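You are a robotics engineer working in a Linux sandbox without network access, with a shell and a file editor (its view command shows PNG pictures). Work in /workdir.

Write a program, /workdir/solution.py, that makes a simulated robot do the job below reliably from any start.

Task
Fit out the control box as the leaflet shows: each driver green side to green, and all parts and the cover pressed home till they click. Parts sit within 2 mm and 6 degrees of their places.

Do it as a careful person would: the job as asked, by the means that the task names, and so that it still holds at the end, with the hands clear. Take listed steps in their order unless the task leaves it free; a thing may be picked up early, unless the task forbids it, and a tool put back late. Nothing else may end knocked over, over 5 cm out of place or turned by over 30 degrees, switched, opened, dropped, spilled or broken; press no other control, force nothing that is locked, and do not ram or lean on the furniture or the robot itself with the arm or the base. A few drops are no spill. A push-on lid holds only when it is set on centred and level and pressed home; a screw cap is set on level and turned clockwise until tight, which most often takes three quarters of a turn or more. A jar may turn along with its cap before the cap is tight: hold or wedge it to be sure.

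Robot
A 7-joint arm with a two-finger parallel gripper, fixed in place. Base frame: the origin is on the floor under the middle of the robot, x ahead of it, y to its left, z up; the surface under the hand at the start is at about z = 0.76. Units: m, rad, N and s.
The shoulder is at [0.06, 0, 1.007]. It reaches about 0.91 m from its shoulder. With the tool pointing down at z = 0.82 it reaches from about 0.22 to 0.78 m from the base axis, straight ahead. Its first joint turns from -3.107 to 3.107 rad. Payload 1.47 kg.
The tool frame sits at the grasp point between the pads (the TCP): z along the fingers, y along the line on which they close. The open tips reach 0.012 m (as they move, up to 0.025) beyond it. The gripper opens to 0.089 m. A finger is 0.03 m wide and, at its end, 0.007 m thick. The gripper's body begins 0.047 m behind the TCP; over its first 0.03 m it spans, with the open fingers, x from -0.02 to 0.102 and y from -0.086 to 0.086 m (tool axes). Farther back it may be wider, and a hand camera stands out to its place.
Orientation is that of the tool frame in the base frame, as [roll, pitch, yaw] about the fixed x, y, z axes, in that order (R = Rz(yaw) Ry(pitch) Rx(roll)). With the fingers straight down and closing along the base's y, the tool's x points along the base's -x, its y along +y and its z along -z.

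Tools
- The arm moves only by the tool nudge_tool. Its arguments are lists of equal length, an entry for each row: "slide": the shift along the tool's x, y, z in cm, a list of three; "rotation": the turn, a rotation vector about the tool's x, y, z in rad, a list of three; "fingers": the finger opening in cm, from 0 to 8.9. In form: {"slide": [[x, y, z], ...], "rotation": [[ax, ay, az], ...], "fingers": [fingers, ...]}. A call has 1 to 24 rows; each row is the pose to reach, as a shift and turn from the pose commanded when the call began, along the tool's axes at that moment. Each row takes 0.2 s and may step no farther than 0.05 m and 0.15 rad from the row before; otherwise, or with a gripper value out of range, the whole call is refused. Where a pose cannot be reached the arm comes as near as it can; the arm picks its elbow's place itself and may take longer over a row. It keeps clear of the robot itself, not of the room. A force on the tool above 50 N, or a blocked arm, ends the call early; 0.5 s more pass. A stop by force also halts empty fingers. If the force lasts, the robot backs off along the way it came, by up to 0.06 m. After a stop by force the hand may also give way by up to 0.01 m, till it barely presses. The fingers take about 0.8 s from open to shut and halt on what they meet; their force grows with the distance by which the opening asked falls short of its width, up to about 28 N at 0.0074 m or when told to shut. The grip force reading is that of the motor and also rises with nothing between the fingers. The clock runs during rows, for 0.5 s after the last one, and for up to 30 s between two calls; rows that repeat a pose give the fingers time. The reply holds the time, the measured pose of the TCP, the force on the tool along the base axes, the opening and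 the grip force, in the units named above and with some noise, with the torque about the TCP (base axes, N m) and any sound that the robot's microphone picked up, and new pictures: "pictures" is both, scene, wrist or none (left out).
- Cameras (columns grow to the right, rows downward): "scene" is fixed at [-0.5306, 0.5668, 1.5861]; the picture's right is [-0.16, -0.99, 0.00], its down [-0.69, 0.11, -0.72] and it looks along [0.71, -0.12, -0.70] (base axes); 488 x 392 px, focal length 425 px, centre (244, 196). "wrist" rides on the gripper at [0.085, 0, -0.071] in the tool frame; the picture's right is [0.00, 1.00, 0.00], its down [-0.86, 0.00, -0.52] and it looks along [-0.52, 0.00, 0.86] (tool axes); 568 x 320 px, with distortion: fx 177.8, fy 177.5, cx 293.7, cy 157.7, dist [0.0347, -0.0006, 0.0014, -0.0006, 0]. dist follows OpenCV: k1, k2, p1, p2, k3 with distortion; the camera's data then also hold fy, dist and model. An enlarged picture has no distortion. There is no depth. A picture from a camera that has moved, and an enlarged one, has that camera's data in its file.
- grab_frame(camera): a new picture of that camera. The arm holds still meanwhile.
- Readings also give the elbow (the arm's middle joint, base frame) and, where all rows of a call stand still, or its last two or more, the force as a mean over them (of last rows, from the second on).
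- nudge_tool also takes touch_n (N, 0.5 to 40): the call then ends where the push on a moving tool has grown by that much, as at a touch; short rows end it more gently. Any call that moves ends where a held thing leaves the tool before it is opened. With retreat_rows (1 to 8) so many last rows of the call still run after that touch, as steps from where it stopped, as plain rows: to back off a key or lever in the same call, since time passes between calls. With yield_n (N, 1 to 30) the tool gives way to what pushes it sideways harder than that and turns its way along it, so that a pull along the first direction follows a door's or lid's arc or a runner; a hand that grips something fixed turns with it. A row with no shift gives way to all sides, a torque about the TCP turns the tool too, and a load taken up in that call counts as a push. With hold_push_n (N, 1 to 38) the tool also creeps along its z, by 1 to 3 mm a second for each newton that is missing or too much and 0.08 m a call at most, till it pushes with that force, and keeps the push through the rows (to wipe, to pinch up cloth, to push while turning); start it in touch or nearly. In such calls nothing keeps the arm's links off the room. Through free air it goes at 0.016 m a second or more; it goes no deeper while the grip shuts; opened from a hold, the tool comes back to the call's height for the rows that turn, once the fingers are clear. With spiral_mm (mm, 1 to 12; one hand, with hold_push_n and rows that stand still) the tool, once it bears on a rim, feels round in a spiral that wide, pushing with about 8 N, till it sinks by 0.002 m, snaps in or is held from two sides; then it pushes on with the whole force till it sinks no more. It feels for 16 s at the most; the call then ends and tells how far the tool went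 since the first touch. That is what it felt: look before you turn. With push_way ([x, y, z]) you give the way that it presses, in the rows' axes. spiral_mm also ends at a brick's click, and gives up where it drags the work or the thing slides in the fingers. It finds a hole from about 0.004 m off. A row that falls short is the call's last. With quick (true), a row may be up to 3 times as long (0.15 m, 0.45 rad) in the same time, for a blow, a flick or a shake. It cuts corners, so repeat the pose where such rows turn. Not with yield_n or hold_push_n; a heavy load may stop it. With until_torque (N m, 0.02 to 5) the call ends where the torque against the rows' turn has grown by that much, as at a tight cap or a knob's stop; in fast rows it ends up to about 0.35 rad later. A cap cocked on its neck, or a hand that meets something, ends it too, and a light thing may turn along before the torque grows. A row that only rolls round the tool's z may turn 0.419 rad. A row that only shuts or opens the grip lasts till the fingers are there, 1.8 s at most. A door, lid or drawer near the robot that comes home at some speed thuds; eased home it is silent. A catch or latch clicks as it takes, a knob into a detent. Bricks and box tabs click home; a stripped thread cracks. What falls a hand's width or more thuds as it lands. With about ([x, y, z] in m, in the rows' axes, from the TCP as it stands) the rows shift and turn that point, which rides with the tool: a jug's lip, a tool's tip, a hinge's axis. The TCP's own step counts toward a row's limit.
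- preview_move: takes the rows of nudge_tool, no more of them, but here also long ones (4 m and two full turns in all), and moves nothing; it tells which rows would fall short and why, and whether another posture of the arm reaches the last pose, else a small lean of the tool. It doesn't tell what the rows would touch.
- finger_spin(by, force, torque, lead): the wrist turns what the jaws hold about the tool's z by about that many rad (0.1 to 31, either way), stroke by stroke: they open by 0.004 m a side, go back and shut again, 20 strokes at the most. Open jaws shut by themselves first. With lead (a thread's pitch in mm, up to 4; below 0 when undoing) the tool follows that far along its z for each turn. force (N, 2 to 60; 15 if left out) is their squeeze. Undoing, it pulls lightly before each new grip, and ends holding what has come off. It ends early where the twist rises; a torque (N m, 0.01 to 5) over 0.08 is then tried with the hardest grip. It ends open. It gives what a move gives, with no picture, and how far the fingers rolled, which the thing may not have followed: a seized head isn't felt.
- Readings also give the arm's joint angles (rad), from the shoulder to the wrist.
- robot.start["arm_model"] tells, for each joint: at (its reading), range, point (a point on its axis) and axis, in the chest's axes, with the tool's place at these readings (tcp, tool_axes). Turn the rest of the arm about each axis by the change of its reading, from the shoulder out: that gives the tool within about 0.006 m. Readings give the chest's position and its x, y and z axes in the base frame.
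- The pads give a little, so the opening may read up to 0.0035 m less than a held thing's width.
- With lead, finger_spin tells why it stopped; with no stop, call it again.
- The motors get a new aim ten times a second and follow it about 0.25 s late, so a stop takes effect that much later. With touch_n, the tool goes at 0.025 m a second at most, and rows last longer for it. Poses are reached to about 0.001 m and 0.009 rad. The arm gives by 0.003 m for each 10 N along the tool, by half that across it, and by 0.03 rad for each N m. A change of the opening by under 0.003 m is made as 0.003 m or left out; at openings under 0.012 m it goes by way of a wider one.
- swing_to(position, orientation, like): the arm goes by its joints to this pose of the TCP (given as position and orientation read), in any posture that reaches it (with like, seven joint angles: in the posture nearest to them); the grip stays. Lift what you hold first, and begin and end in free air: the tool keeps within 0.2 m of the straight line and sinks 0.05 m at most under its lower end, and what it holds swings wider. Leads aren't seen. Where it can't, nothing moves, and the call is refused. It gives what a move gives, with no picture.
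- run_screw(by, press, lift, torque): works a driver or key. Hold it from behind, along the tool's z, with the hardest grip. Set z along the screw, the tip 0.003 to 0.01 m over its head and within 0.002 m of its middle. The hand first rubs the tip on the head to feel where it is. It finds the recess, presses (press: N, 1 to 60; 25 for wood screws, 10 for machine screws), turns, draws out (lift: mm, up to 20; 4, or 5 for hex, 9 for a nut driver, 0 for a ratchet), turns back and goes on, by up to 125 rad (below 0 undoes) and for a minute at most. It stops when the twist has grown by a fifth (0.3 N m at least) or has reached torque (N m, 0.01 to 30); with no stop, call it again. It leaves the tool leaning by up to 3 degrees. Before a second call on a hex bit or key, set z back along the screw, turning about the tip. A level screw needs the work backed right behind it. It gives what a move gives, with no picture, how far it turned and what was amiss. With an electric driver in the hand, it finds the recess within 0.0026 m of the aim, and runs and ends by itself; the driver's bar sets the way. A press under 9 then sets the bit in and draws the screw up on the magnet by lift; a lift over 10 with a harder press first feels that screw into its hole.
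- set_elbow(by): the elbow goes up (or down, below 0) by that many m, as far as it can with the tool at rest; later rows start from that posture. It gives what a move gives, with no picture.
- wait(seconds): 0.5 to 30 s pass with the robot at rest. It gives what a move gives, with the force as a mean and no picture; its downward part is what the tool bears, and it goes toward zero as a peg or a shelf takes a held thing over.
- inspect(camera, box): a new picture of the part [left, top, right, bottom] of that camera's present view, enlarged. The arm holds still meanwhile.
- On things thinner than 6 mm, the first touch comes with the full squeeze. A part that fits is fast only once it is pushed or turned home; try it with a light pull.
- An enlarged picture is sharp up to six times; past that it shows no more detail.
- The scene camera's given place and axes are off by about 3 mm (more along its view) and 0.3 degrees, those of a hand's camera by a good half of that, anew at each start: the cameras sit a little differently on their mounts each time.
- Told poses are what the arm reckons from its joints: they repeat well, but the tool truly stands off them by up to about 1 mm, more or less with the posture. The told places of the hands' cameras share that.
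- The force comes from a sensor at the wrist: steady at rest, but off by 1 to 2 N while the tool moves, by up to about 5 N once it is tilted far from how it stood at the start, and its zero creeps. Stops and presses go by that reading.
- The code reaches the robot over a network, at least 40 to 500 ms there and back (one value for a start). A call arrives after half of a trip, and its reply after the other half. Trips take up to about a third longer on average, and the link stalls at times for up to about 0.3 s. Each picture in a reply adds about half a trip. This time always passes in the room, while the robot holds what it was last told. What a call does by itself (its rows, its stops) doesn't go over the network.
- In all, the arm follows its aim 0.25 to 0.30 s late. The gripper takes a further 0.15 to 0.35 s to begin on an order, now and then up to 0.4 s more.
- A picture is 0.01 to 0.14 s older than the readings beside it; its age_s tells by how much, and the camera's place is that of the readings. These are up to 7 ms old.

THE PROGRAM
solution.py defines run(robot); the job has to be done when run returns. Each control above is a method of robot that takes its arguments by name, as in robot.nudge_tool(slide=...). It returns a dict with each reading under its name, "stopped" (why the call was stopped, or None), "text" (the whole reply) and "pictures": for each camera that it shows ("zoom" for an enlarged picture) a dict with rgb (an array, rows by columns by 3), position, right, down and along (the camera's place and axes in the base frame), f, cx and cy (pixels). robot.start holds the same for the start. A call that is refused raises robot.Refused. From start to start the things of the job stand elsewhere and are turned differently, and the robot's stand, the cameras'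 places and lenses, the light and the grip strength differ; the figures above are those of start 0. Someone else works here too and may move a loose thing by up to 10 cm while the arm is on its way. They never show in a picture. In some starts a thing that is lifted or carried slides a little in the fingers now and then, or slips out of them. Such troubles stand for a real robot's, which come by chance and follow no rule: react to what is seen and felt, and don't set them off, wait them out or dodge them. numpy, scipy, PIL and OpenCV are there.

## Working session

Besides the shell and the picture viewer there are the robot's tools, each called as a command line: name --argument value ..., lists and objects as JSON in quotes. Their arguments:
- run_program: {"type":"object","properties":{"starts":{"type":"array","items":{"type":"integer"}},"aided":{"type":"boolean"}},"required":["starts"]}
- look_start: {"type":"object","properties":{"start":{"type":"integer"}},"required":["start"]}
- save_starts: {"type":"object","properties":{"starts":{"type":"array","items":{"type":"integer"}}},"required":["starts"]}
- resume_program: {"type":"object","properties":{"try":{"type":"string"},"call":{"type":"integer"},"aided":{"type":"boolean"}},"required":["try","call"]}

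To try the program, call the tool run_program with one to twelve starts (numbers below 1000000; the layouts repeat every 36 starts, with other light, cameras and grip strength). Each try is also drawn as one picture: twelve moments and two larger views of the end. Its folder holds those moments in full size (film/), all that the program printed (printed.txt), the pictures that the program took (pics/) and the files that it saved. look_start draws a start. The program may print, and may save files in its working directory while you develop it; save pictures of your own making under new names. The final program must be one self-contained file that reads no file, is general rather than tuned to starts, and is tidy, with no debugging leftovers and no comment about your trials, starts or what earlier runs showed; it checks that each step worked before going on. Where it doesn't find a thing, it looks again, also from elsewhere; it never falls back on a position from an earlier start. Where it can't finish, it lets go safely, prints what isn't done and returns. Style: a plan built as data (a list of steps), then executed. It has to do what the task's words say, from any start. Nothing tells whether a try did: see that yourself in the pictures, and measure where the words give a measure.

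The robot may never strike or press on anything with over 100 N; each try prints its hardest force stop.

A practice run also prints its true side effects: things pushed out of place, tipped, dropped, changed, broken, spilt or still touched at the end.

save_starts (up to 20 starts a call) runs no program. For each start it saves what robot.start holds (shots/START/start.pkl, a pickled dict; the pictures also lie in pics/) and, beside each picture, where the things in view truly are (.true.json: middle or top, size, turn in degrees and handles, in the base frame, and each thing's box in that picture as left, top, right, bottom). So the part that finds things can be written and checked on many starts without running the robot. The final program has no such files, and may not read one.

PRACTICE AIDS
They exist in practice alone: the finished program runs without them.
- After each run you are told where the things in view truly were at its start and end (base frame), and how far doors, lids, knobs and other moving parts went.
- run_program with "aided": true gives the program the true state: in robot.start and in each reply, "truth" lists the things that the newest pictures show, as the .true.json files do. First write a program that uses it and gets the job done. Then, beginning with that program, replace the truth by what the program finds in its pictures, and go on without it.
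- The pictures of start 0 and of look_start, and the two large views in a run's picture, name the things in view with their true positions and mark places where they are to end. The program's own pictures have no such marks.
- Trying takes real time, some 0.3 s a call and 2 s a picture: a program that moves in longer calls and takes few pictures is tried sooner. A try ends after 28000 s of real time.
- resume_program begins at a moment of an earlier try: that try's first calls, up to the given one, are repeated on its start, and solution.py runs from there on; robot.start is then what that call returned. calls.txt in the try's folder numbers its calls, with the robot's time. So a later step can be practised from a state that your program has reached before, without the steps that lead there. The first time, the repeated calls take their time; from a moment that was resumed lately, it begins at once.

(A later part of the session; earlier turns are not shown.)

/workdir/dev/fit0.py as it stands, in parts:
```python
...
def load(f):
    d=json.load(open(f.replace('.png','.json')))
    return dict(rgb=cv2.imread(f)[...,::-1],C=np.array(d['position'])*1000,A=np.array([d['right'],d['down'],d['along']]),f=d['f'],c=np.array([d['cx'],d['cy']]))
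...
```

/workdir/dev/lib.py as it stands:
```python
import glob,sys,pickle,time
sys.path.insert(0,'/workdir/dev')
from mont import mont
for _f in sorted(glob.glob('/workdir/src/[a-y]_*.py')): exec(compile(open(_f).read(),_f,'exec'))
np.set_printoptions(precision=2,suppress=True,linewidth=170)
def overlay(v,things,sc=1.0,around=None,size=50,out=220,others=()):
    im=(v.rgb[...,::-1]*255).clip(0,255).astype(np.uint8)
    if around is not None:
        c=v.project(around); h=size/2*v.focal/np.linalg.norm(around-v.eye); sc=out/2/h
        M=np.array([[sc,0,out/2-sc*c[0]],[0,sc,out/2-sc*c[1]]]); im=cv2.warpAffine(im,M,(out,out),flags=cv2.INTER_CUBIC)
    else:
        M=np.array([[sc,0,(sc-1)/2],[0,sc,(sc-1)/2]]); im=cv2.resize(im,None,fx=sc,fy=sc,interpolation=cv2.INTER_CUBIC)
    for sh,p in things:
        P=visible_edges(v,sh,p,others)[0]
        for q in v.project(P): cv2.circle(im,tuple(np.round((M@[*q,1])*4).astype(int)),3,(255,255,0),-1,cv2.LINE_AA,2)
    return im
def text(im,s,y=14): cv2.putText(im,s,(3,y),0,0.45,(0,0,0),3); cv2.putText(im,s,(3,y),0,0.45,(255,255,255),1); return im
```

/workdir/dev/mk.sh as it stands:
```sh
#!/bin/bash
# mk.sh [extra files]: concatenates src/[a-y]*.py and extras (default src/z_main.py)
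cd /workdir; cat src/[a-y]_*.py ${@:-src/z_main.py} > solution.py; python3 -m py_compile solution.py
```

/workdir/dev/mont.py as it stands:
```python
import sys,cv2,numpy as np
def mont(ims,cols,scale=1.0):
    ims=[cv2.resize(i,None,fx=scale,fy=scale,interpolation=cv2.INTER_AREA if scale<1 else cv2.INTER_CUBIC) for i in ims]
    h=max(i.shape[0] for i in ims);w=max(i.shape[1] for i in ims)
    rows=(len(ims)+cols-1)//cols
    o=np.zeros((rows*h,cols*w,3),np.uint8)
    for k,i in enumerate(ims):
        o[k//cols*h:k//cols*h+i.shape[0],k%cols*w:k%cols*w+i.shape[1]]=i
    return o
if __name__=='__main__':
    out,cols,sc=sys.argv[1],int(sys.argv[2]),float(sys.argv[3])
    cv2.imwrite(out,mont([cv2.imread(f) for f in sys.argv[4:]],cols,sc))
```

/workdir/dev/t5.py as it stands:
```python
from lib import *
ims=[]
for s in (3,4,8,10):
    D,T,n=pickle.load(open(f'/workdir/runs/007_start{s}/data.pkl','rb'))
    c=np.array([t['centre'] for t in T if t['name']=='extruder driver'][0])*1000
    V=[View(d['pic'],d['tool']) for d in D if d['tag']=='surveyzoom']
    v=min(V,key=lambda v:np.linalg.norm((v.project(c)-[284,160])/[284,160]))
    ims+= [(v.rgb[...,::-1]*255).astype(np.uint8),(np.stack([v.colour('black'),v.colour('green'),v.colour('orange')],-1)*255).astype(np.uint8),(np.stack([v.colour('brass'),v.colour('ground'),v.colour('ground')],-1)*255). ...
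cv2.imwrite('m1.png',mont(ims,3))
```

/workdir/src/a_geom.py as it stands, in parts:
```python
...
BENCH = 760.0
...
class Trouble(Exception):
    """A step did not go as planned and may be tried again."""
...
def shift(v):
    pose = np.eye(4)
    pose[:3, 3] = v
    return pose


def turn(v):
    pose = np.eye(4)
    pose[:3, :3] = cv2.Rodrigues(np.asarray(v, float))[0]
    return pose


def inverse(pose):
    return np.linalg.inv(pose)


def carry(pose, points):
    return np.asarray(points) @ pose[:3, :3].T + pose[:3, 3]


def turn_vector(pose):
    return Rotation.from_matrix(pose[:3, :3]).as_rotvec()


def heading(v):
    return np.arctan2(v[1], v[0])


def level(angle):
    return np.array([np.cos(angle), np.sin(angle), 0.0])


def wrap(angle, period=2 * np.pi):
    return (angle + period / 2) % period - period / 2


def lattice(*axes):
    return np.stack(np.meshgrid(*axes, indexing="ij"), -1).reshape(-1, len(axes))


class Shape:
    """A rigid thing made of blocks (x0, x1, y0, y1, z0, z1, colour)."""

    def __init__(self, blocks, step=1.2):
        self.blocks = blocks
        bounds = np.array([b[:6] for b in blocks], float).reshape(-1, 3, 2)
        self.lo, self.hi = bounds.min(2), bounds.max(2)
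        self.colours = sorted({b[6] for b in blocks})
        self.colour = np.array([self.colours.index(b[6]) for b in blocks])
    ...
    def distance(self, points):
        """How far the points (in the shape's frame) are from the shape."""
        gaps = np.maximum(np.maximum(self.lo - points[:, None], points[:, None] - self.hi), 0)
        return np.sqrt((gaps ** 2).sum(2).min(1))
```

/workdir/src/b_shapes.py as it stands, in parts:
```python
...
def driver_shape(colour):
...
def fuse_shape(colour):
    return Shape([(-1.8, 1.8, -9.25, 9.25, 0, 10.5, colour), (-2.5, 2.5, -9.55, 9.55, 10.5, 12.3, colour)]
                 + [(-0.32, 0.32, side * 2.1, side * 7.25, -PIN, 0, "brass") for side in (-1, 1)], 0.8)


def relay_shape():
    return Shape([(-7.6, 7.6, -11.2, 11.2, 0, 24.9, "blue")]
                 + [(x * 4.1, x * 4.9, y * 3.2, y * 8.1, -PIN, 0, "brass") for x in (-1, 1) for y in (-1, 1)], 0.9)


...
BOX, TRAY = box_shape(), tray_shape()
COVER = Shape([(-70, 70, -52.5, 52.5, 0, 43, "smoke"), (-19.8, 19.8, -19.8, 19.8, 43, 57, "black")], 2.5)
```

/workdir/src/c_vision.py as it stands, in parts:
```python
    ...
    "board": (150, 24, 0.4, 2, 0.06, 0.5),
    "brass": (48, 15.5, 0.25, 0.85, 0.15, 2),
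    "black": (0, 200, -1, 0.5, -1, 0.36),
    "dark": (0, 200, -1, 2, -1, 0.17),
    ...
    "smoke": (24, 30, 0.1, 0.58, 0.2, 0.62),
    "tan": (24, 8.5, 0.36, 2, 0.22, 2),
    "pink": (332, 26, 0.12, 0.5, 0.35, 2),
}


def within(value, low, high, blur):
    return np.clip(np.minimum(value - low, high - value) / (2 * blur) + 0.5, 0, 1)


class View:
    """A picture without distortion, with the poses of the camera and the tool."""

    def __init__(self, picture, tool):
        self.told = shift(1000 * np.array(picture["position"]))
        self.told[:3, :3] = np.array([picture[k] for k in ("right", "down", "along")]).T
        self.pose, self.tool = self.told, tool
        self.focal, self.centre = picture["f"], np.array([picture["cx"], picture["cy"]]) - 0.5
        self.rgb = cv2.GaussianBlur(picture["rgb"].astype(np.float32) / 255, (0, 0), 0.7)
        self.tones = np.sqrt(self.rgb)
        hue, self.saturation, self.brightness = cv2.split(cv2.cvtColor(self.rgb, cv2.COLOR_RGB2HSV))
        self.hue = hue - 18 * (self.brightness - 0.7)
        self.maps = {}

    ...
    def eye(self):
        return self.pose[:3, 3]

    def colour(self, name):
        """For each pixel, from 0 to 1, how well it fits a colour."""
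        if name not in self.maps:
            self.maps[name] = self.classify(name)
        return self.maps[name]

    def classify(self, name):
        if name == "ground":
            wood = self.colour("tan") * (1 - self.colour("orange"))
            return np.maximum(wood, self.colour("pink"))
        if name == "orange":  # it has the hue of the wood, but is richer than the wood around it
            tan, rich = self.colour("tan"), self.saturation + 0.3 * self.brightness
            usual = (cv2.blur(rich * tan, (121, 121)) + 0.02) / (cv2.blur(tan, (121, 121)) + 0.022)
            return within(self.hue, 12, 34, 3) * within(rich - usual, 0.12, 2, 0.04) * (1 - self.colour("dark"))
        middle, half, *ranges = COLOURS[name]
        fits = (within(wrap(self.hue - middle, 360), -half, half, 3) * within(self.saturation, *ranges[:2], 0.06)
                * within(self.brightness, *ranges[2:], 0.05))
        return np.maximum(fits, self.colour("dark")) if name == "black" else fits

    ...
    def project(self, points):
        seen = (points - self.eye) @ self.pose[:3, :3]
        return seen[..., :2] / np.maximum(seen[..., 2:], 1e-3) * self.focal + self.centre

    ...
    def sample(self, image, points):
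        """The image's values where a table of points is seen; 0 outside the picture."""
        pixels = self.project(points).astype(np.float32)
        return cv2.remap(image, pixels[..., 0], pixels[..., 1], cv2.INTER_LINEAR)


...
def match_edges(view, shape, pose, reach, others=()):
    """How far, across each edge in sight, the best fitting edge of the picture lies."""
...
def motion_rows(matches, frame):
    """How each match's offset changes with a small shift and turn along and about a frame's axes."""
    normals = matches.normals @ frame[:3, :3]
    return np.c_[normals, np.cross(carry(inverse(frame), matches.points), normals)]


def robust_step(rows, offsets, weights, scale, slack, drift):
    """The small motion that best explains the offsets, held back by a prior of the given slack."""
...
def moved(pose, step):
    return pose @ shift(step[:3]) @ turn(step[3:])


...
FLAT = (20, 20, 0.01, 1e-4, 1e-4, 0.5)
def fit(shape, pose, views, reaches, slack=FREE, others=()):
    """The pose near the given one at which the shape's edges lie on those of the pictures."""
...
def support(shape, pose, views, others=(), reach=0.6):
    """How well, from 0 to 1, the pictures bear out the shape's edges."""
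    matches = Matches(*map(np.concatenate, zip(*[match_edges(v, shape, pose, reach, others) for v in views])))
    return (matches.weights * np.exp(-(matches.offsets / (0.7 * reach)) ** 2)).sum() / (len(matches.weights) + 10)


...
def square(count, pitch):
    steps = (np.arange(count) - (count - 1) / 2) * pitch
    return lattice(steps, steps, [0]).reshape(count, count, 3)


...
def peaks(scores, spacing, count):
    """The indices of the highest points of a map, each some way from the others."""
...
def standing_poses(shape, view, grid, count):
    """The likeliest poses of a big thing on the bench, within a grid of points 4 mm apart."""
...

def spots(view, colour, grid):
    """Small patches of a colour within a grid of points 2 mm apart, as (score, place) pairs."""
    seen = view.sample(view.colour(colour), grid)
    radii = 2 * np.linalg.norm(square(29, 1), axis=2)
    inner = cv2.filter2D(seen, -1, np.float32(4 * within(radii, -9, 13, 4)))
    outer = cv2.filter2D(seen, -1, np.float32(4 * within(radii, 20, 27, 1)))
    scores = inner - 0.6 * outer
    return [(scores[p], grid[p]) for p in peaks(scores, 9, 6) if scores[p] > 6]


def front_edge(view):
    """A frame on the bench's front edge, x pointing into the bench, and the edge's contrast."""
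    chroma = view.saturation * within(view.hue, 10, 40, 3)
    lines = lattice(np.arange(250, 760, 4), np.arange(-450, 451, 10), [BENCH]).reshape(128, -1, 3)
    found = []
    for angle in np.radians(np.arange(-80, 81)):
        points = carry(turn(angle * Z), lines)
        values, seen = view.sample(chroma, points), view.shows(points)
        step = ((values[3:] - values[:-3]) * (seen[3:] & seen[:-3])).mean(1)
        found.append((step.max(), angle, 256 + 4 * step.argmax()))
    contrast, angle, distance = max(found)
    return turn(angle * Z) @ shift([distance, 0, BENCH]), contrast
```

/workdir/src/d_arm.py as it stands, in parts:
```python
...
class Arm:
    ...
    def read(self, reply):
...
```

View /workdir/dev/m1.png

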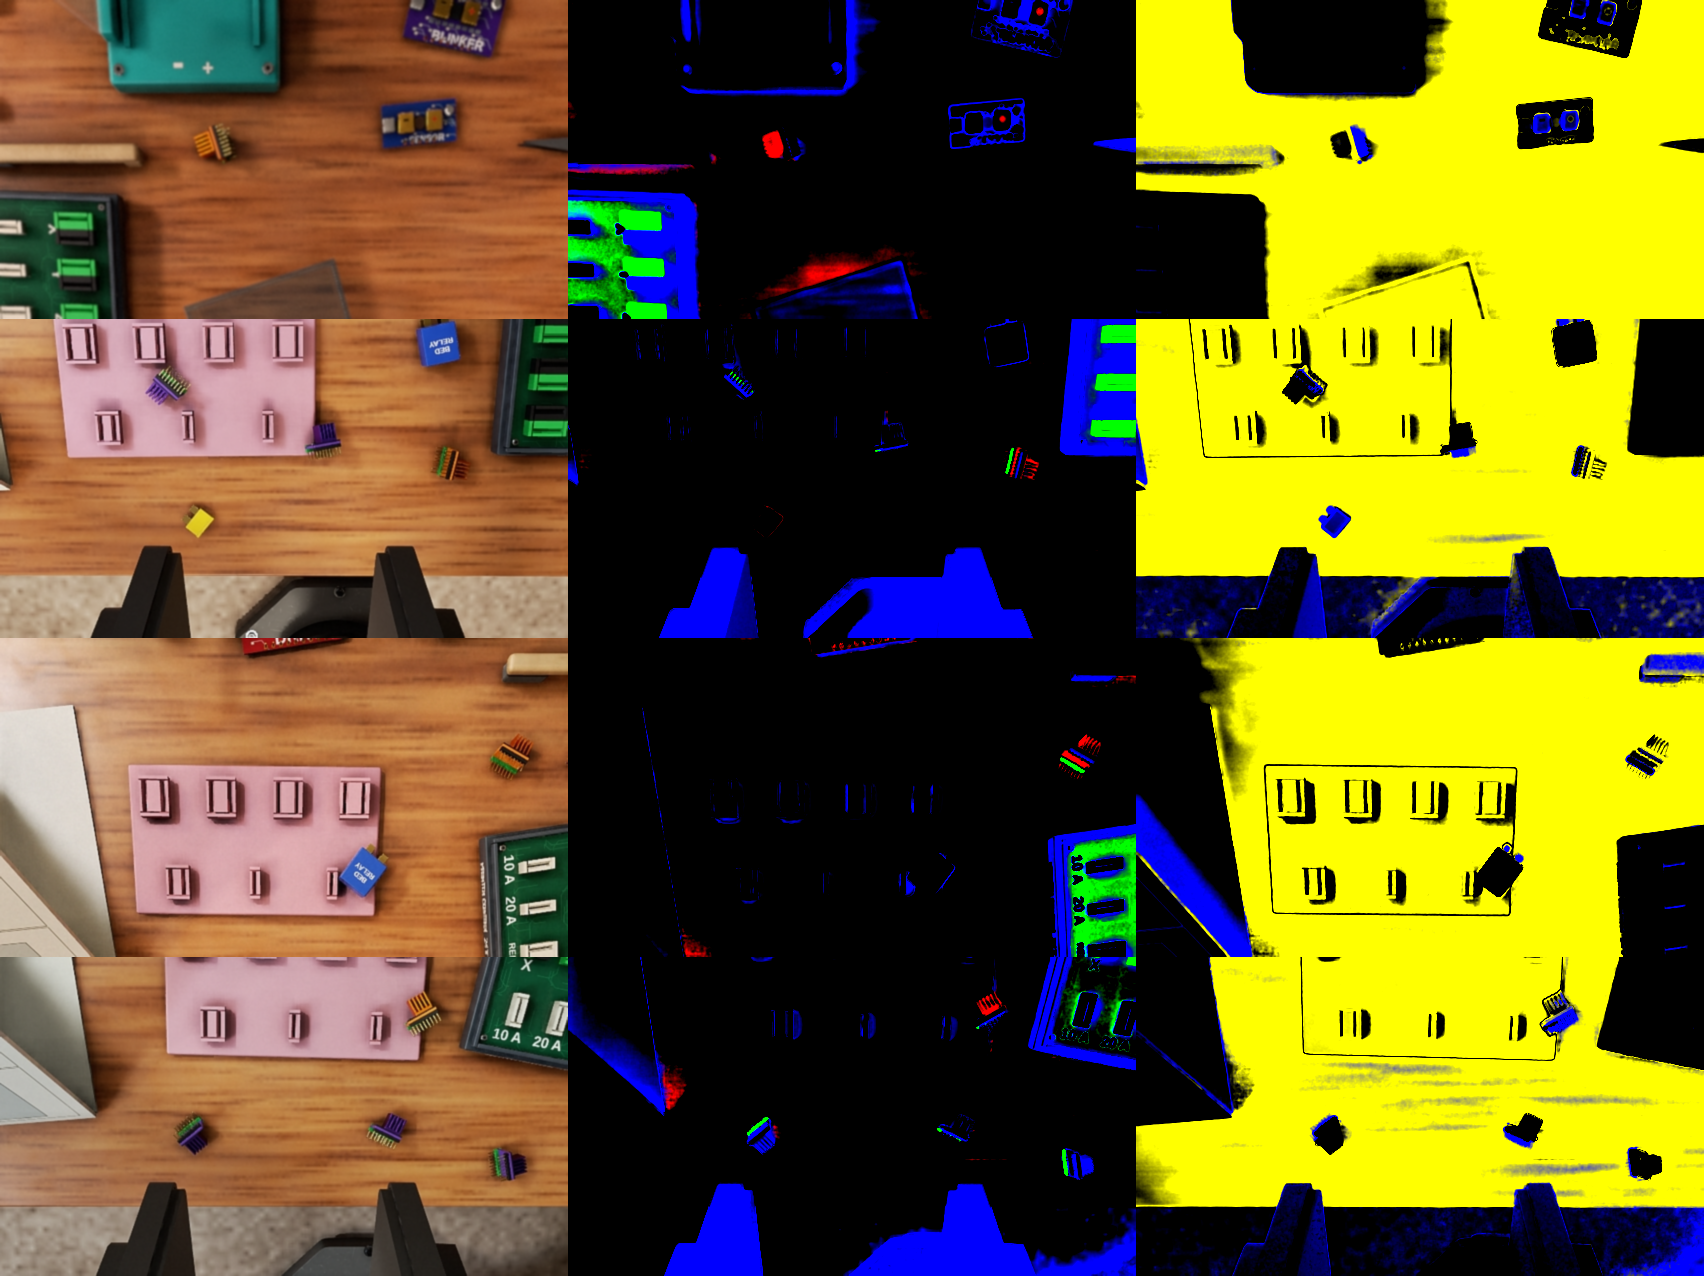

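```bash
cd /workdir && python3 - <<'E'
s=open('src/c_vision.py').read()
a=s.index('    def classify'); b=s.index('        middle, half, *ranges')
s=s[:a]+'''    def beyond_wood(self, values, usual):
        """How far the values lie above those of the wood around each pixel."""
        tan = self.colour("tan")
        return values - (cv2.blur(values * tan, (151, 151)) + 0.03 * usual) / (cv2.blur(tan, (151, 151)) + 0.03)

    def classify(self, name):
        if name == "ground":
            return np.maximum(self.colour("wood"), self.colour("pink"))
        if name in NEAR_WOOD:
            hue = self.beyond_wood(self.hue, 25)
            richness = self.beyond_wood(self.saturation + 0.3 * self.brightness, 0.88)
            return (within(hue, *NEAR_WOOD[name][:2], 2.5) * within(richness, *NEAR_WOOD[name][2:], 0.04)
                    * (1 - self.colour("dark")))
'''+s[b:]
s=s.replace('''    "brass": (48, 15.5, 0.25, 0.85, 0.15, 2),
''','').replace('''    "tan": (24, 8.5, 0.36, 2, 0.22, 2),''','''    "tan": (25, 9, 0.53, 0.9, 0.35, 2),''')
s=s.replace('''0.35, 2),
}
''','''0.35, 2),
}
# Colours close to the bench's: ranges of hue and richness, counted from the wood nearby.
NEAR_WOOD = {"wood": (-9, 8, -0.18, 0.13), "orange": (-13, 9, 0.13, 2), "brass": (8, 38, -0.4, 0.15)}
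''')
s=s.replace("scores = inner - 0.6 * outer","scores = inner - 1.0 * outer")
open('src/c_vision.py','w').write(s)
E
cd dev; python3 t5.py; python3 t4.py | grep -E 'orange|red|purple'; python3 t5.py
```

```text
      purple 215* 183* 90* 34 14 6
      orange 201* 143 67 63 26 13 10 10
      red 219* 217 209 163 12 11 8
      purple 201* 188* 140* 27 26 26 12 11
      orange 218* 43 20 10 8 8 7 6
      red 217* 214 186 150 20 17 10 9
      purple 175* 167* 24 24 18 15 14 7
      orange 177* 51 32 20 18 9 8
      red 249* 214 175 154 6
      purple 213* 178* 169* 24 10 10 7 7
      orange 146 77* 41 40 35 22 20 17
      red 211 206* 142 98 76 44 41 31
      purple 158* 123* 106* 23
      orange 111* 67 60 40 33 31 26 14
      red 211* 123 67 58 54 30 24 9
      purple 189* 154* 152* 19 11
      orange 97 85* 27 18 14 12 10 9
      red 211 207* 157 133 34 22 20 14
      purple 204* 200* 175* 14 12 10 8
      orange 192* 98 80 34 25 21 20 16
      red 225* 216 213 158 11 10 9 8
      purple 216* 202* 188* 22 12 12 6
      orange 67* 43 39 11 7 6
      red 233* 213 140 84 37 15 12 10
```

View /workdir/dev/m1.png

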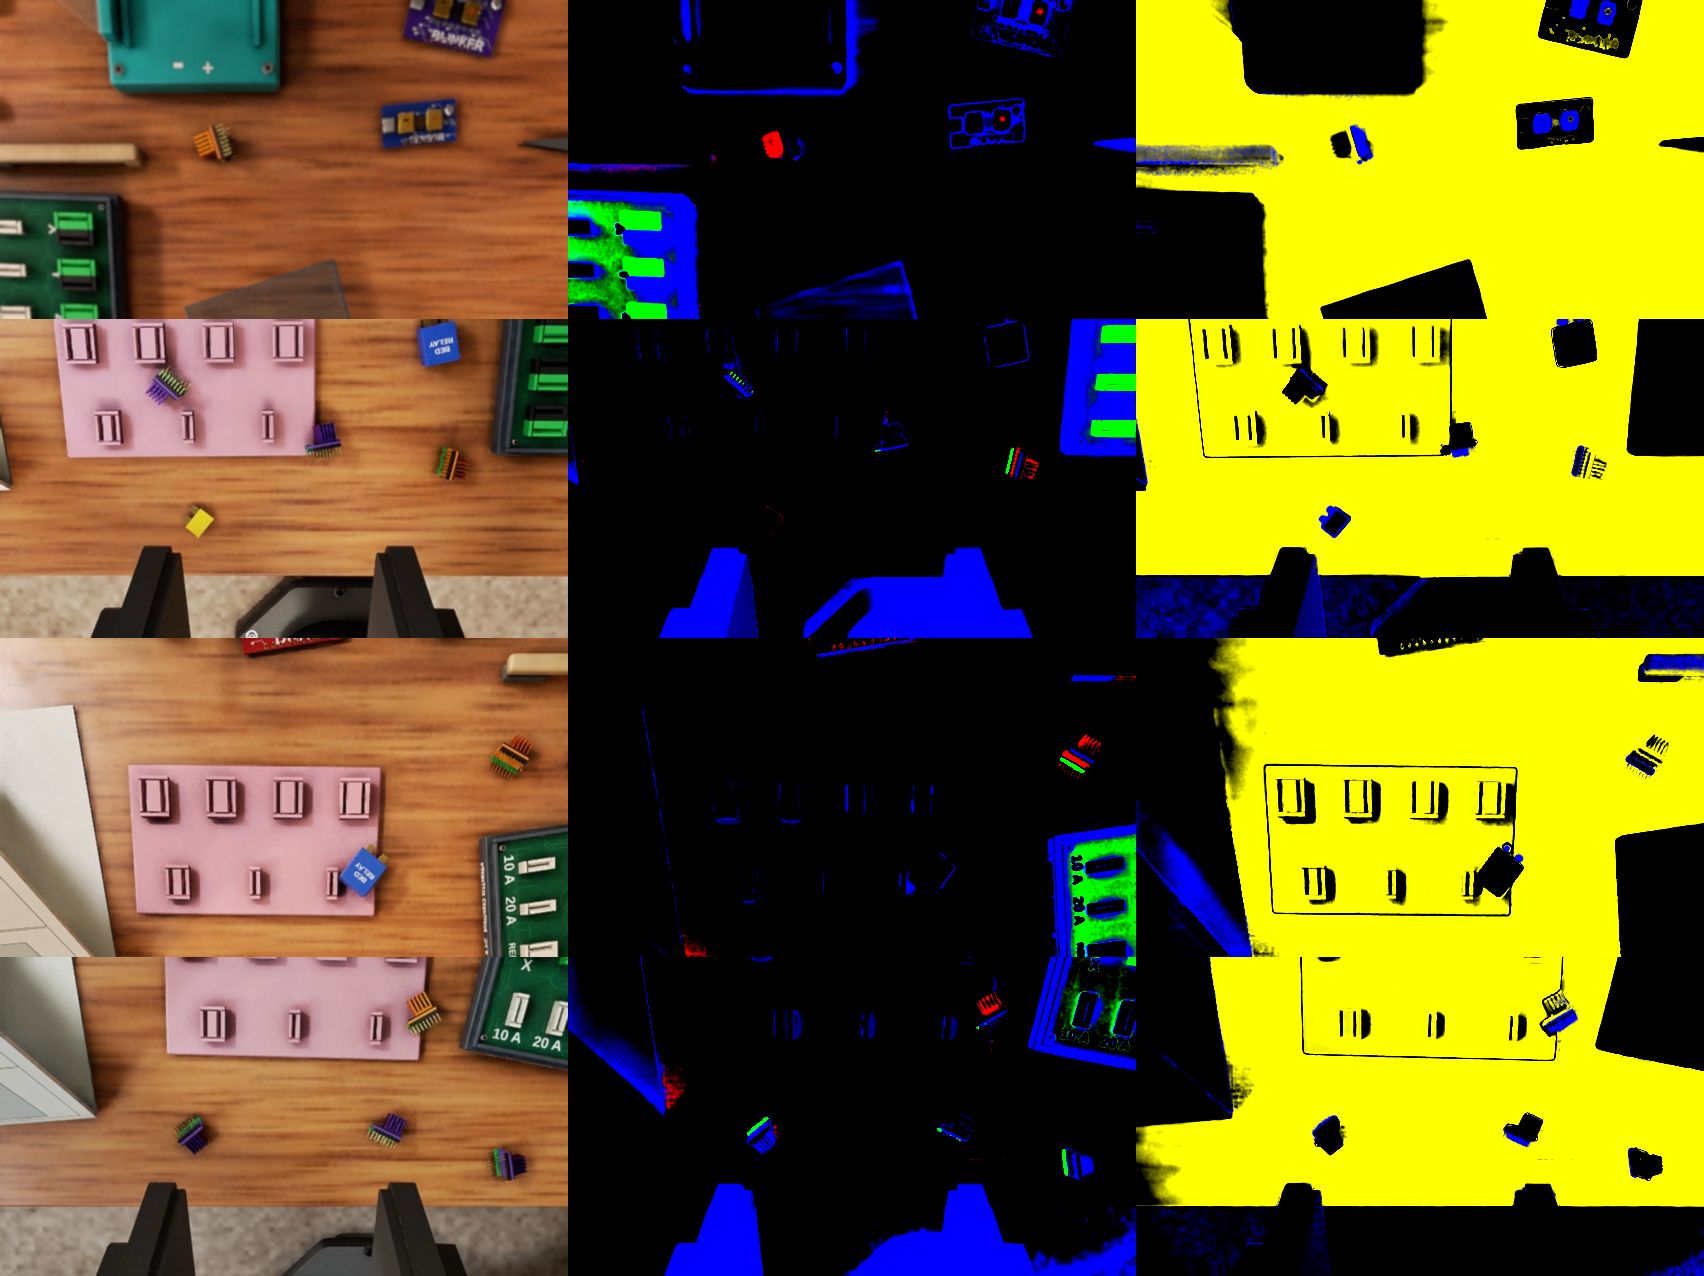

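```bash
cd /workdir && python3 - <<'E'
s=open('src/c_vision.py').read()
a=s.index('def spots('); b=s.index('def front_edge')
s=s[:a]+'''def spots(view, colour, grid):
    """Part-sized patches of a colour within a grid of points 2 mm apart, as (score, place) pairs."""
    seen = view.sample(view.colour(colour), grid)
    _, patch, sizes, _ = cv2.connectedComponentsWithStats(cv2.dilate(np.uint8(seen > 0.5), np.ones((2, 2))))
    seen[(patch > 0) & (sizes[patch, 2:4].max(2) > 22)] *= 0.2
    radii = 2 * np.linalg.norm(square(29, 1), axis=2)
    ring = within(radii, 19, 27, 1)
    scores = (cv2.filter2D(seen, -1, 4 * within(radii, -9, 13, 4))
              * (0.15 + cv2.filter2D(view.sample(view.colour("ground"), grid), -1, ring / ring.sum()) ** 2))
    return [(scores[p], grid[p]) for p in peaks(scores, 9, 6) if scores[p] > 8]


'''+s[b:]
s=s.replace('''def lattice''','''def lattice''')
s+='''

def calibrate(shape, pose, views):
    """The error of the camera's mount, found together with the pose of a thing on the bench."""
    mount, drift = np.eye(4), np.zeros(12)
    slack = FLAT + (2, 2, 3, 0.004, 0.004, 0.004)
    for reach in (5, 4, 3, 2, 1.5, 1, 0.8, 0.6):
        rows, offsets, weights = [], [], []
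        for view in views:
            view.pose = view.told @ mount
            matches = match_edges(view, shape, pose, reach)
            rows.append(np.c_[motion_rows(matches, pose), -motion_rows(matches, view.pose)])
            offsets.append(matches.offsets)
            weights.append(matches.weights / 4)
        step = robust_step(*map(np.concatenate, (rows, offsets, weights)), reach / 3, slack, drift)
        pose, mount, drift = moved(pose, step[:6]), moved(mount, step[6:]), drift + step
    return pose, mount
'''
s=s.replace('''    def __init__(self, picture, tool):
        self.told''','''    def __init__(self, picture, mount=np.eye(4)):
        self.told''').replace("self.pose, self.tool = self.told, tool","self.pose = self.told @ mount").replace('with the poses of the camera and the tool','with the pose of the camera')
open('src/c_vision.py','w').write(s)
s=open('src/a_geom.py').read()
s=s.replace('''def lattice(*axes):
    return np.stack(np.meshgrid(*axes, indexing="ij"), -1).reshape(-1, len(axes))
''','''def lattice(*axes):
    return np.stack(np.meshgrid(*axes, indexing="ij"), -1).reshape(-1, len(axes))


def sheet(xs, ys, z):
    return lattice(xs, ys, [z]).reshape(len(xs), len(ys), 3)


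def gap(a, b):
    """The level distance between two points."""
    return np.linalg.norm((a - b)[:2])
''')
open('src/a_geom.py','w').write(s)
s=open('src/c_vision.py').read()
s=s.replace("return lattice(steps, steps, [0]).reshape(count, count, 3)","return sheet(steps, steps, 0)").replace("lattice(np.arange(250, 760, 4), np.arange(-450, 451, 10), [BENCH]).reshape(128, -1, 3)","sheet(np.arange(250, 760, 4), np.arange(-450, 451, 10), BENCH)")
open('src/c_vision.py','w').write(s)
E
cp src/d_arm.py dev/d_arm_old.py
cat > src/d_arm.py <<'E'


# ---------------------------------------------------------------- the arm

CAMERA = np.array([85.0, 0.0, -71.0])
TIP = np.array([0.0, 0.0, 24.7])
WRIST = np.array([0.0, 0.0, -247.0])


def tool_axes(yaw, tilt=0.0):
    """Fingers down, the camera toward `yaw`; a positive tilt raises the camera."""
    return turn(Z * (yaw + np.pi)) @ turn(Y * tilt) @ np.diag([-1.0, 1, -1, 1])


def tool_at(point, axes, anchor=TIP):
    """The pose with these axes that has a point of the tool at a point of the room."""
    return shift(point - carry(axes, anchor)) @ axes


def finger_points(opening):
    """Points on the outline of the fingers' ends."""
    tips = lattice(np.linspace(-15, 15, 9), opening / 2 + np.array([0, 3.5, 7]), [TIP[2]])
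    rest = lattice([-15, 0, 15], [opening / 2 + 8], [14]), lattice([-15, 0, 15], [opening / 2 + 15], [0])
    one = np.concatenate([tips, *rest])
    return np.r_[one, one * [1, -1, 1]]


BODY_POINTS = np.concatenate([lattice([-15, 15], [-55, 55], [-25]),
                              lattice([-22, 20, 60, 104], [-88, -45, 0, 45, 88], [-47]),
                              lattice([-60, 0, 100], [-65, 65], [-125]), lattice([-70, 70], [-70, 70], [-215])])


def glide(start, goal, spin=None, pace=30.0):
    """Poses that take the fingertips straight to the goal, turning by `spin` about the vertical."""
    if spin is None:
        spin = wrap(heading(goal[:3, 1]) - heading(start[:3, 1]))
    rest = turn_vector(inverse(start) @ turn(-spin * Z) @ goal)
    first, last = carry(start, TIP), carry(goal, TIP)
    angle = abs(spin) + np.linalg.norm(rest)
    count = int(max((np.linalg.norm(last - first) + 25 * angle) / pace, angle / 0.125)) + 1
    axes = shift(-start[:3, 3]) @ start
    return [tool_at(first + s * (last - first), turn(s * spin * Z) @ axes @ turn(s * rest))
            for s in np.arange(1, count + 1) / count]


class Arm:
    """The robot's controls in mm, with the newest readings."""

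    def __init__(self, robot):
        self.robot = robot
        start = robot.start
        self.shoulder = 1000 * (start["chest position"] + start["arm_model"]["point"][1] @ np.array(start["chest axes"]))
        self.opening = 89.0
        self.clicks = 0
        self.read(start)
        self.lens = start["pictures"]["wrist"]
        self.camera = inverse(self.pose) @ View(self.lens).told
        self.mount = np.eye(4)

    def read(self, reply):
        self.reply = reply
        self.pose = shift(1000 * np.array(reply["position"]))
        self.pose[:3, :3] = Rotation.from_euler("xyz", reply["orientation"]).as_matrix()
        self.joints = np.array(reply["joint angles"])
        self.width = 1000 * reply["gripper_width"]
        self.force = np.array(reply["contact_force"])
        self.clicks += "click" in reply["text"]
        return reply["stopped"]

    def look(self, point=None, size=0.0):
        """A picture of the wrist camera: all of it, or `size` mm high around a point."""
        half = middle = whole = np.array(self.lens["rgb"].shape[1::-1]) / 2
        if point is not None:
            seen = carry(inverse(self.pose @ self.camera), point)
            slope = np.clip(seen[:2] / max(seen[2], 1), -2, 2)
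            half = whole * np.clip(size * self.lens["f"] / max(seen[2], 1) / (2 * whole[1]), 0.15, 1)
            middle = (self.lens["cx"], self.lens["cy"]) + self.lens["f"] * slope * (1 + self.lens["dist"][0] * slope @ slope)
            middle = np.clip(middle, half, 2 * whole - half)
        reply = self.robot.inspect(camera="wrist", box=[int(v) for v in (*(middle - half), *(middle + half))])
        self.read(reply)
        return View(reply["pictures"]["zoom"], self.mount)

    def rows(self, poses):
        steps = [inverse(self.pose) @ pose for pose in poses]
        return dict(slide=[(s[:3, 3] / 10).tolist() for s in steps],
                    rotation=[turn_vector(s).tolist() for s in steps],
                    fingers=[self.opening / 10] * len(steps))

    def follow(self, poses, **options):
        """Run through the poses; gives the reason if the arm was stopped on the way."""
        poses = list(poses) + poses[-1:] * 2
        while poses:
            count = 16 if len(poses) > 20 else 20
            batch, poses = glide(self.pose, poses[0], pace=45)[:4] + poses[1:count], poses[count:]
            stopped = self.read(self.robot.nudge_tool(**self.rows(batch), **options))
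            if stopped:
                return stopped
            if np.linalg.norm(self.pose[:3, 3] - batch[-1][:3, 3]) > 20:
                return "out of reach"
        return None

    def move(self, goal, pace=30.0, **options):
        return self.follow(glide(self.pose, goal, pace=pace), **options)

    def grip(self, opening):
        self.opening = opening
        self.follow([self.pose] * 2)

    def bearing(self, pose):
        return heading(carry(pose, -150 * Z) - self.shoulder)

    def twist(self, pose):
        """How far the camera is turned from pointing away from the robot."""
        return wrap(heading(pose[:3, 1]) + np.pi / 2 - self.bearing(pose))

    def strain(self, pose):
        """A cost for stretching the arm and twisting the wrist; over 100 where it can't be done."""
        reach, twist = np.linalg.norm(carry(pose, WRIST) - self.shoulder), abs(self.twist(pose))
        return max(reach - 690, 0) / 12 + 100 * max(reach - 724, 0) + 0.08 * twist ** 2 + 10 * max(twist - 2.75, 0)

    def spin_to(self, goal):
        """The turn about the vertical that reaches the goal without running the wrist into its stop."""
        now = self.twist(self.pose)
        if abs(now + self.joints[6]) > 4.5:
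            now -= 2 * np.pi * np.sign(now)
        return self.twist(goal) - now + wrap(self.bearing(goal) - self.bearing(self.pose))
E
cat > src/e_room.py <<'E'


# ---------------------------------------------------------------- the bench and what is on it

class Room:
    """What is known of the bench, and how to move over it without touching anything."""

    def __init__(self, arm):
        self.arm = arm
        self.edge = None
        self.poses = {}
        self.fitted = []
        self.views = []

    def things(self, but=None):
        """The known things as (shape, pose) pairs, the parts in the box among them."""
        things = [(shape, pose) for shape, pose in self.poses.items() if shape is not but]
        return things + [(shape, self.poses[BOX] @ seat) for shape, seat in self.fitted if but is not BOX]

    def remember(self, view):
        """Keep which of a picture's rays end on the bench or on a known thing."""
        view.clear = cv2.erode(cv2.medianBlur(view.colour("ground"), 3), np.ones((2, 2)))
        for shape, pose in self.poses.items():
            outline = cv2.convexHull(np.int32(np.clip(view.project(carry(pose, shape.corners)), -9999, 9999)))
            if shape is not TRAY:
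                cv2.fillConvexPoly(view.clear, outline, 1.0)
                cv2.polylines(view.clear, [outline], True, 1.0, 4)
        return view

    def risk(self, points, views, margin, but=None):
        """For each row of points, how many come near a known thing or were never seen to be clear."""
        flat = points.reshape(-1, 3)
        near = np.zeros(len(flat))
        for shape, pose in self.things(but):
            local = carry(inverse(pose), flat)
            close = np.linalg.norm(local - shape.middle, axis=1) < shape.radius + margin
            near[close] = np.maximum(near[close], np.clip(1.5 - 1.5 * shape.distance(local[close]) / margin, 0, 2))
        height = np.maximum(points[..., 2:] - BENCH - margin, 0)
        clear = (carry(inverse(self.edge), points)[..., 0] < 12) | (height[..., 0] > 290)
        for view, share in product(views, (0, 0.5, 1)):
            column = points * [1, 1, 0] + Z * (BENCH + share * height)
            clear = np.maximum(clear, view.sample(view.clear, column))
        return (2 * near.reshape(clear.shape) + np.clip(1.6 - 2 * clear, 0, 1)).sum(1)

    def body_risk(self, poses, extra=BODY_POINTS[:0], but=None):
        points = np.r_[BODY_POINTS, extra]
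        return self.risk(np.array([carry(pose, points) for pose in poses]), self.views, 8, but)

    def best(self, poses, costs, extra=BODY_POINTS[:0]):
        """The index of the pose that is easiest to reach and least likely to touch anything."""
        total = np.array(costs) + [self.arm.strain(pose) for pose in poses] + self.body_risk(poses, extra)
        if total.min() > 100:
            raise Trouble("out of reach")
        return total.argmin()

    def travel(self, goal, load=BODY_POINTS[:0]):
        """Up, across and down to the goal, by the lowest way that is clear."""
        arm = self.arm
        extra = np.r_[lattice([-16, 16], np.array([-1, 1]) * (arm.width / 2 + 10), [TIP[2] + 6]), load]
        spin, routes = arm.spin_to(goal), []
        for height, back, early in product((0, 45, 75, 130, 320), (0, 120), (0.5, 0, 1)):
            up, over = (shift(Z * max(0, BENCH + height - carry(p, TIP)[2])) @ p for p in (arm.pose, goal))
            middle = (carry(up, TIP) + carry(over, TIP)) / 2 - back * self.edge[:3, 0]
            blend = glide(up, over, spin)
            via = tool_at(middle, shift(-up[:3, 3]) @ up)
            if early:
                via = blend[int(early * len(blend) - 0.5)]
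                via = tool_at(middle, shift(-via[:3, 3]) @ via)
            first = wrap(heading(via[:3, 1]) - heading(up[:3, 1]) - early * spin) + early * spin
            route = (glide(arm.pose, up) + glide(up, via, first) + glide(via, over, spin - first) + glide(over, goal))
            lowest = min(carry(p, extra)[:, 2].min() for p in (up, over))
            cost = (self.body_risk(route, extra).sum() + 0.01 * height + 0.02 * back + 0.3 * (early != 0.5)
                    + 0.02 * len(route) + max(0, max(map(arm.strain, route[:-1])) - 12) + 20 * (lowest < BENCH + 12))
            routes.append((cost, route))
        stopped = arm.follow(min(routes, key=lambda r: r[0])[1])
        if stopped:
            raise Trouble(f"the arm was stopped on its way ({stopped})")

    def stand_over(self, point, offset, turns=(0, -0.5, 0.5, -1, 1, -1.5, 1.5, -2, 2), yaw=None):
        """Go to where a point lies at an offset in the tool's frame."""
        bearing = heading(point - self.arm.shoulder)
        yaw = bearing if yaw is None else yaw
        choices = list(product(turns, (0, 0.15, 0.3, 0.45, 0.6), (0, 40)))
        poses = [tool_at(point, turn(-lean * level(bearing + np.pi / 2)) @ tool_axes(yaw + spin), offset + Z * rise)
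                 for spin, lean, rise in choices]
        costs = [0.5 * abs(spin) + 2 * lean + rise / 20 for spin, lean, rise in choices]
        self.travel(poses[self.best(poses, costs, finger_points(self.arm.width)[::4])])

    def grid(self, pitch, height, depth=(0, 340)):
        """Points on the stretch of bench where the things of the job may lie."""
        return carry(self.edge, sheet(np.arange(*depth, pitch), np.arange(-800, 800, pitch), height))

    def overview(self):
        """Find the bench's front edge and, roughly, the box, the cover and the tray."""
        arm = self.arm
        for bearing in (0, 0.6, -0.6):
            arm.move(shift(Z * max(0, BENCH + 400 - carry(arm.pose, TIP)[2])) @ arm.pose)
            goal = tool_at(590 * level(bearing) + Z * (BENCH + 520), tool_axes(bearing, 0.4), CAMERA)
            arm.follow(glide(arm.pose, goal, arm.spin_to(goal)))
            arm.read(arm.robot.set_elbow(by=0.2))
            view = arm.look()
            self.edge, contrast = front_edge(view)
            for shape in (BOX, COVER, TRAY):
                pose = standing_poses(shape, view, self.grid(4, 0, (40, 330)), 1)[0]
                self.poses[shape] = fit(shape, pose, [view], (8, 6, 4, 3), FLAT)
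            if contrast > 0.1 and support(BOX, self.poses[BOX], [view], reach=3) > 0.1:
                self.views = [self.remember(view)]
                return
        raise Trouble("the control box is nowhere to be seen")

    def survey(self, stations=(-60, 230)):
        """Look the bench over from above, at stations along the edge counted from the box."""
        arm, wide, self.details = self.arm, [], []
        along = carry(inverse(self.edge), self.poses[BOX][:3, 3])[1]
        for station in stations:
            spot = carry(self.edge, [170, along + station, 0])
            self.arm.move(shift(Z * max(0, BENCH + 330 - carry(arm.pose, TIP)[2])) @ arm.pose)
            self.stand_over(spot, np.array([-35.0, 0, 345]) if False else np.array([85.0, 0, 350]), (0,), heading(self.edge[:3, 0]))
E
cat > dev/t6.py <<'E'
from lib import *
d=pickle.load(open('/workdir/shots/3/start.pkl','rb'))
print(d['arm_model']['point'],d['chest position'],d['chest axes'])
E
cd dev; python3 t6.py
```

```text
[[0.06, 0.0, 0.0], [0.06, 0.0, 0.0], [0.0668, -0.1656, 0.2416], [0.1146, -0.1472, 0.2529], [0.4232, 0.0204, 0.2569], [0.4232, 0.0204, 0.2569], [0.4853, 0.0642, 0.1599]] [0.0, -0.0001, 1.0071] [[1.0, -0.0002, 0.0], [0.0002, 1.0, 0.0], [0.0, 0.0, 1.0]]
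```

```bash
cd /workdir && python3 - <<'E'
s=open('src/e_room.py').read()
a=s.index('    def stand_over'); b=s.index('    def grid')
s=s[:a]+'''    def stand_over(self, point, offset, yaw=None, spins=(0, -0.5, 0.5, -1, 1, -1.5, 1.5, -2, 2), tilt=0.0):
        """Go to where a point lies at an offset in the tool's frame."""
        bearing = heading(point - self.arm.shoulder)
        yaw = bearing if yaw is None else yaw
        choices = list(product(spins, (0, 0.15, 0.3, 0.45, 0.6), (0, 40)))
        poses = [tool_at(point, turn(-lean * level(bearing + np.pi / 2)) @ tool_axes(yaw + spin, tilt), offset + Z * rise)
                 for spin, lean, rise in choices]
        costs = [abs(spin) + 2 * lean + rise / 20 for spin, lean, rise in choices]
        self.travel(poses[self.best(poses, costs, finger_points(self.arm.width)[::4])])

'''+s[b:]
a=s.index('    def survey')
s=s[:a]+'''    def survey(self, stations=(-60, 230)):
        """Look the bench over from above, at stations along its edge counted from the box."""
        along = carry(inverse(self.edge), self.poses[BOX][:3, 3])[1]
        self.details = []
        for station in stations:
            spot = carry(self.edge, [170, along + station, 0])
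            self.stand_over(spot, (-20, 0, 345), heading(self.edge[:3, 0]), (0,), 0.2)
            self.views = self.views[-7:] + [self.remember(self.arm.look())]
            self.details += [self.arm.look(spot + way * self.edge[:3, 0], 230) for way in (-85, 85)]

    def measure_box(self):
        """Fit the box from three sides, which also tells how the camera sits on the hand."""
        arm, middle = self.arm, carry(self.poses[BOX], BOX.middle)
        views = []
        for spin, tilt in ((0.9, 0), (0, 0.3), (-0.9, 0)):
            self.stand_over(middle, (35, 0, 115), heading(middle) + spin, (0, -0.3, 0.3, -0.6, 0.6), tilt)
            views.append(arm.look(middle, 165))
            self.views.append(self.remember(arm.look()))
        pose, mount = calibrate(BOX, self.poses[BOX], views)
        if min(support(BOX, pose, [view], reach=1) for view in views) < 0.2:
            raise Trouble("the box is not where it was seen")
        self.poses[BOX], arm.mount = pose, mount
        for view in self.views + self.details:
            view.pose = view.told @ mount
        trays = [fit(TRAY, self.poses[TRAY] @ turn(flip * Z), self.details, (5, 3, 2, 1.5), FLAT) for flip in (0, np.pi)]
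        self.poses[TRAY] = max(trays, key=lambda tray: support(TRAY, tray, self.details, reach=1.5))

    def sightings(self, colour):
        """Where the survey showed patches of a colour, the likeliest first."""
        found = [spot for view in self.details for spot in spots(view, colour, self.grid(2, 8))]
        places = []
        for _, place in sorted(found, key=lambda spot: -spot[0]):
            if all(gap(place, other) > 14 for other in places):
                places.append(place)
        return places

    def close_look(self, shape, colour, near):
        """Two close pictures of a part that should lie near a point, and the point made better."""
        arm = self.arm
        self.stand_over(near, (60, 0, 100))
        wide = self.remember(arm.look())
        self.views = self.views[:6] + self.views[6:][-3:] + [wide]
        found = spots(arm.look(near, 120), colour, near + square(60, 2))
        if not found:
            return None, near
        near = max(found, key=lambda spot: spot[0] / (15 + gap(spot[1], near)))[1]
        first = arm.look(near, 80)
        self.stand_over(near, (-10, 30, 100), heading(arm.pose[:3, 0]), (0, -0.3, 0.3))
        return [first, arm.look(near, 80)], near
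'''
s=s.replace("        self.views = []\n","        self.views = []\n        self.details = []\n",1)
open('src/e_room.py','w').write(s)
E
cat > dev/e5.py <<'E'
import pickle,time
np.set_printoptions(precision=2,suppress=True,linewidth=160)
def run(robot):
    a=Arm(robot); room=Room(a); truth={}; D=[]
    _read=a.read
    def read(r):
        for t in r.get('truth',[]): truth[(t['name'],tuple(t['centre']))]=t
        return _read(r)
    a.read=read
    a.grip(34)
    t0=time.time()
    room.overview(); room.survey(); room.measure_box()
    m=a.mount; log=open('log.txt','w')
    print('mount',m[:3,3],turn_vector(m)*1000,'box',room.poses[BOX][:3,3],np.degrees(heading(room.poses[BOX][:3,0])),'t %.1f'%(time.time()-t0))
    def pic(v): return dict(told=v.told,pose=v.pose,focal=v.focal,centre=v.centre,rgb=v.raw)
    for col,sh,n in (('purple',driver_shape('purple'),3),('orange',driver_shape('orange'),1),('red',fuse_shape('red'),1),('yellow',fuse_shape('yellow'),1),('blue',relay_shape(),1)):
        for near in room.sightings(col)[:n+1]:
            try:
                V,near=room.close_look(sh,col,near)
                print(col,near,a.joints,file=log)
                if V: D.append((col,near,[v.pic for v in V]))
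            except Trouble as e: print(col,near,e)
    pickle.dump((D,list(truth.values()),m,room.edge,[room.poses[k] for k in (BOX,COVER,TRAY)],[v.pic for v in room.views],[v.pic for v in room.details]),open('data.pkl','wb'))
    print('t %.1f'%(time.time()-t0))
_vi=View.__init__
def _init(self,picture,*k): _vi(self,picture,*k); self.pic=picture
View.__init__=_init
E
bash dev/mk.sh dev/e5.py
```

```text
(no output)
```

run_program --starts '[3,10]' --aided true

```text
start 3: the program crashed; ended at 14 s after 6 calls; force stops 0; side effects: none; picture: runs/008_start3/film.png
truly, at the start (base frame, m): control box middle [0.672, 0.05, 0.774], turned 178.0 degrees; motor driver middle [0.557, 0.244, 0.767], turned -48.0 degrees; motor driver middle [0.691, 0.317, 0.771], turned 35.0 degrees; motor driver middle [0.736, 0.246, 0.767], turned -122.0 degrees; extruder driver middle [0.771, -0.071, 0.767], turned 107.0 degrees; ten-amp fuse middle [0.688, 0.28, 0.767], turned 48.0 degrees; twenty-amp fuse middle [0.52, -0.004, 0.762], turned 128.0 degrees; bed relay middle [0.558, 0.099, 0.768], turned -37.0 degrees; fan cover middle [0.613, -0.121, 0.789], turned -163.0 degrees; antistatic holder middle [0.643, 0.236, 0.766], turned -86.0 degrees; flux brush middle [0.765, 0.04, 0.769], turned -90.0 degrees; lithium cell middle [0.798, 0.119, 0.769], turned -85.0 degrees; test cradle clamp middle [0.85, 0.007, 0.847], turned to 105.0 degrees (shut 0.0, open 105.0); driver board middle [0.805, 0.24, 0.764], turned -82.0 degrees
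truly, at the end (base frame, m): control box middle [0.672, 0.05, 0.774], turned 178.0 degrees; motor driver middle [0.557, 0.244, 0.767], turned -48.0 degrees; motor driver middle [0.691, 0.317, 0.771], turned 35.0 degrees; motor driver middle [0.736, 0.246, 0.767], turned -122.0 degrees; extruder driver middle [0.771, -0.071, 0.767], turned 107.0 degrees; ten-amp fuse middle [0.688, 0.28, 0.767], turned 48.0 degrees; twenty-amp fuse middle [0.52, -0.004, 0.762], turned 128.0 degrees; bed relay middle [0.558, 0.099, 0.768], turned -37.0 degrees; fan cover middle [0.613, -0.121, 0.789], turned -163.0 degrees
truly, parts that move: test cradle clamp turns from 0 (shut) to 105 (open) degrees: 105 at the start, 105 to 105 on the way, 105 at the end
Traceback (most recent call last):
  File "solution.py", line 808, in run
    room.overview(); room.survey(); room.measure_box()
    ~~~~~~~~~~~~~^^
  File "solution.py", line 738, in overview
    view = arm.look()
  File "solution.py", line 590, in look
    self.read(reply)
    ~~~~~~~~~^^^^^^^
  File "solution.py", line 804, in read
    return _read(r)
  File "solution.py", line 572, in read
    self.pose = shift(1000 * np.array(reply["position"]))
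                                      ~~~~~^^^^^^^^^^^^
KeyError: 'position'

start 10: the program crashed; ended at 13 s after 6 calls; force stops 0; side effects: none; picture: runs/008_start10/film.png
truly, at the start (base frame, m): control box middle [0.75, -0.023, 0.774], turned -101.0 degrees; motor driver middle [0.629, 0.015, 0.767], turned -77.0 degrees; motor driver middle [0.65, 0.242, 0.767], turned -141.0 degrees; motor driver middle [0.654, 0.104, 0.767], turned -26.0 degrees; extruder driver middle [0.735, 0.087, 0.772], turned 29.0 degrees; twenty-amp fuse middle [0.643, -0.098, 0.762], turned 135.0 degrees; bed relay middle [0.843, 0.103, 0.768], turned -149.0 degrees; fan cover middle [0.716, -0.225, 0.789], turned -107.0 degrees
truly, at the end (base frame, m): control box middle [0.75, -0.023, 0.774], turned -101.0 degrees; motor driver middle [0.629, 0.015, 0.767], turned -77.0 degrees; motor driver middle [0.65, 0.242, 0.767], turned -141.0 degrees; motor driver middle [0.654, 0.104, 0.767], turned -26.0 degrees; extruder driver middle [0.735, 0.087, 0.772], turned 29.0 degrees; ten-amp fuse middle [0.874, -0.129, 0.762], turned -107.0 degrees; twenty-amp fuse middle [0.643, -0.098, 0.762], turned 135.0 degrees; bed relay middle [0.843, 0.103, 0.768], turned -149.0 degrees; fan cover middle [0.716, -0.225, 0.789], turned -107.0 degrees
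Traceback (most recent call last):
  File "solution.py", line 808, in run
    room.overview(); room.survey(); room.measure_box()
    ~~~~~~~~~~~~~^^
  File "solution.py", line 738, in overview
    view = arm.look()
  File "solution.py", line 590, in look
    self.read(reply)
    ~~~~~~~~~^^^^^^^
  File "solution.py", line 804, in read
    return _read(r)
  File "solution.py", line 572, in read
    self.pose = shift(1000 * np.array(reply["position"]))
                                      ~~~~~^^^^^^^^^^^^
KeyError: 'position'
```

```bash
cd /workdir && python3 - <<'E'
s=open('src/d_arm.py').read()
s=s.replace('''        self.read(reply)
        return View(reply["pictures"]["zoom"], self.mount)''','''        view = View(reply["pictures"]["zoom"], self.mount)
        self.pose = view.told @ inverse(self.camera)
        return view''')
open('src/d_arm.py','w').write(s)
s=open('src/c_vision.py').read()
s=s.replace('''        self.told[:3, :3] = np.array([picture[k] for k in ("right", "down", "along")]).T
''','''        self.told[:3, :3] = Rotation.from_matrix(np.array([picture[k] for k in ("right", "down", "along")]).T).as_matrix()
''')
open('src/c_vision.py','w').write(s)
s=open('dev/e5.py').read()
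s=s.replace('''    a.read=read
''','''    a.read=read
    _ins=robot.inspect
    def ins(**k):
        r=_ins(**k)
        for t in r.get('truth',[]): truth[(t['name'],tuple(t['centre']))]=t
        return r
    robot.inspect=ins
''')
open('dev/e5.py','w').write(s)
E
bash dev/mk.sh dev/e5.py; cat runs/005_start1/pics/020_zoom.json
```

```text
{"position": [0.6059, 0.1006, 0.9669], "right": [-0.0025, -1.0, 0.0021], "down": [-0.9898, 0.0028, 0.1427], "along": [-0.1427, -0.0017, -0.9898], "f": 375.1, "cx": 283.2, "cy": 208.8, "age_s": 0.02}
```

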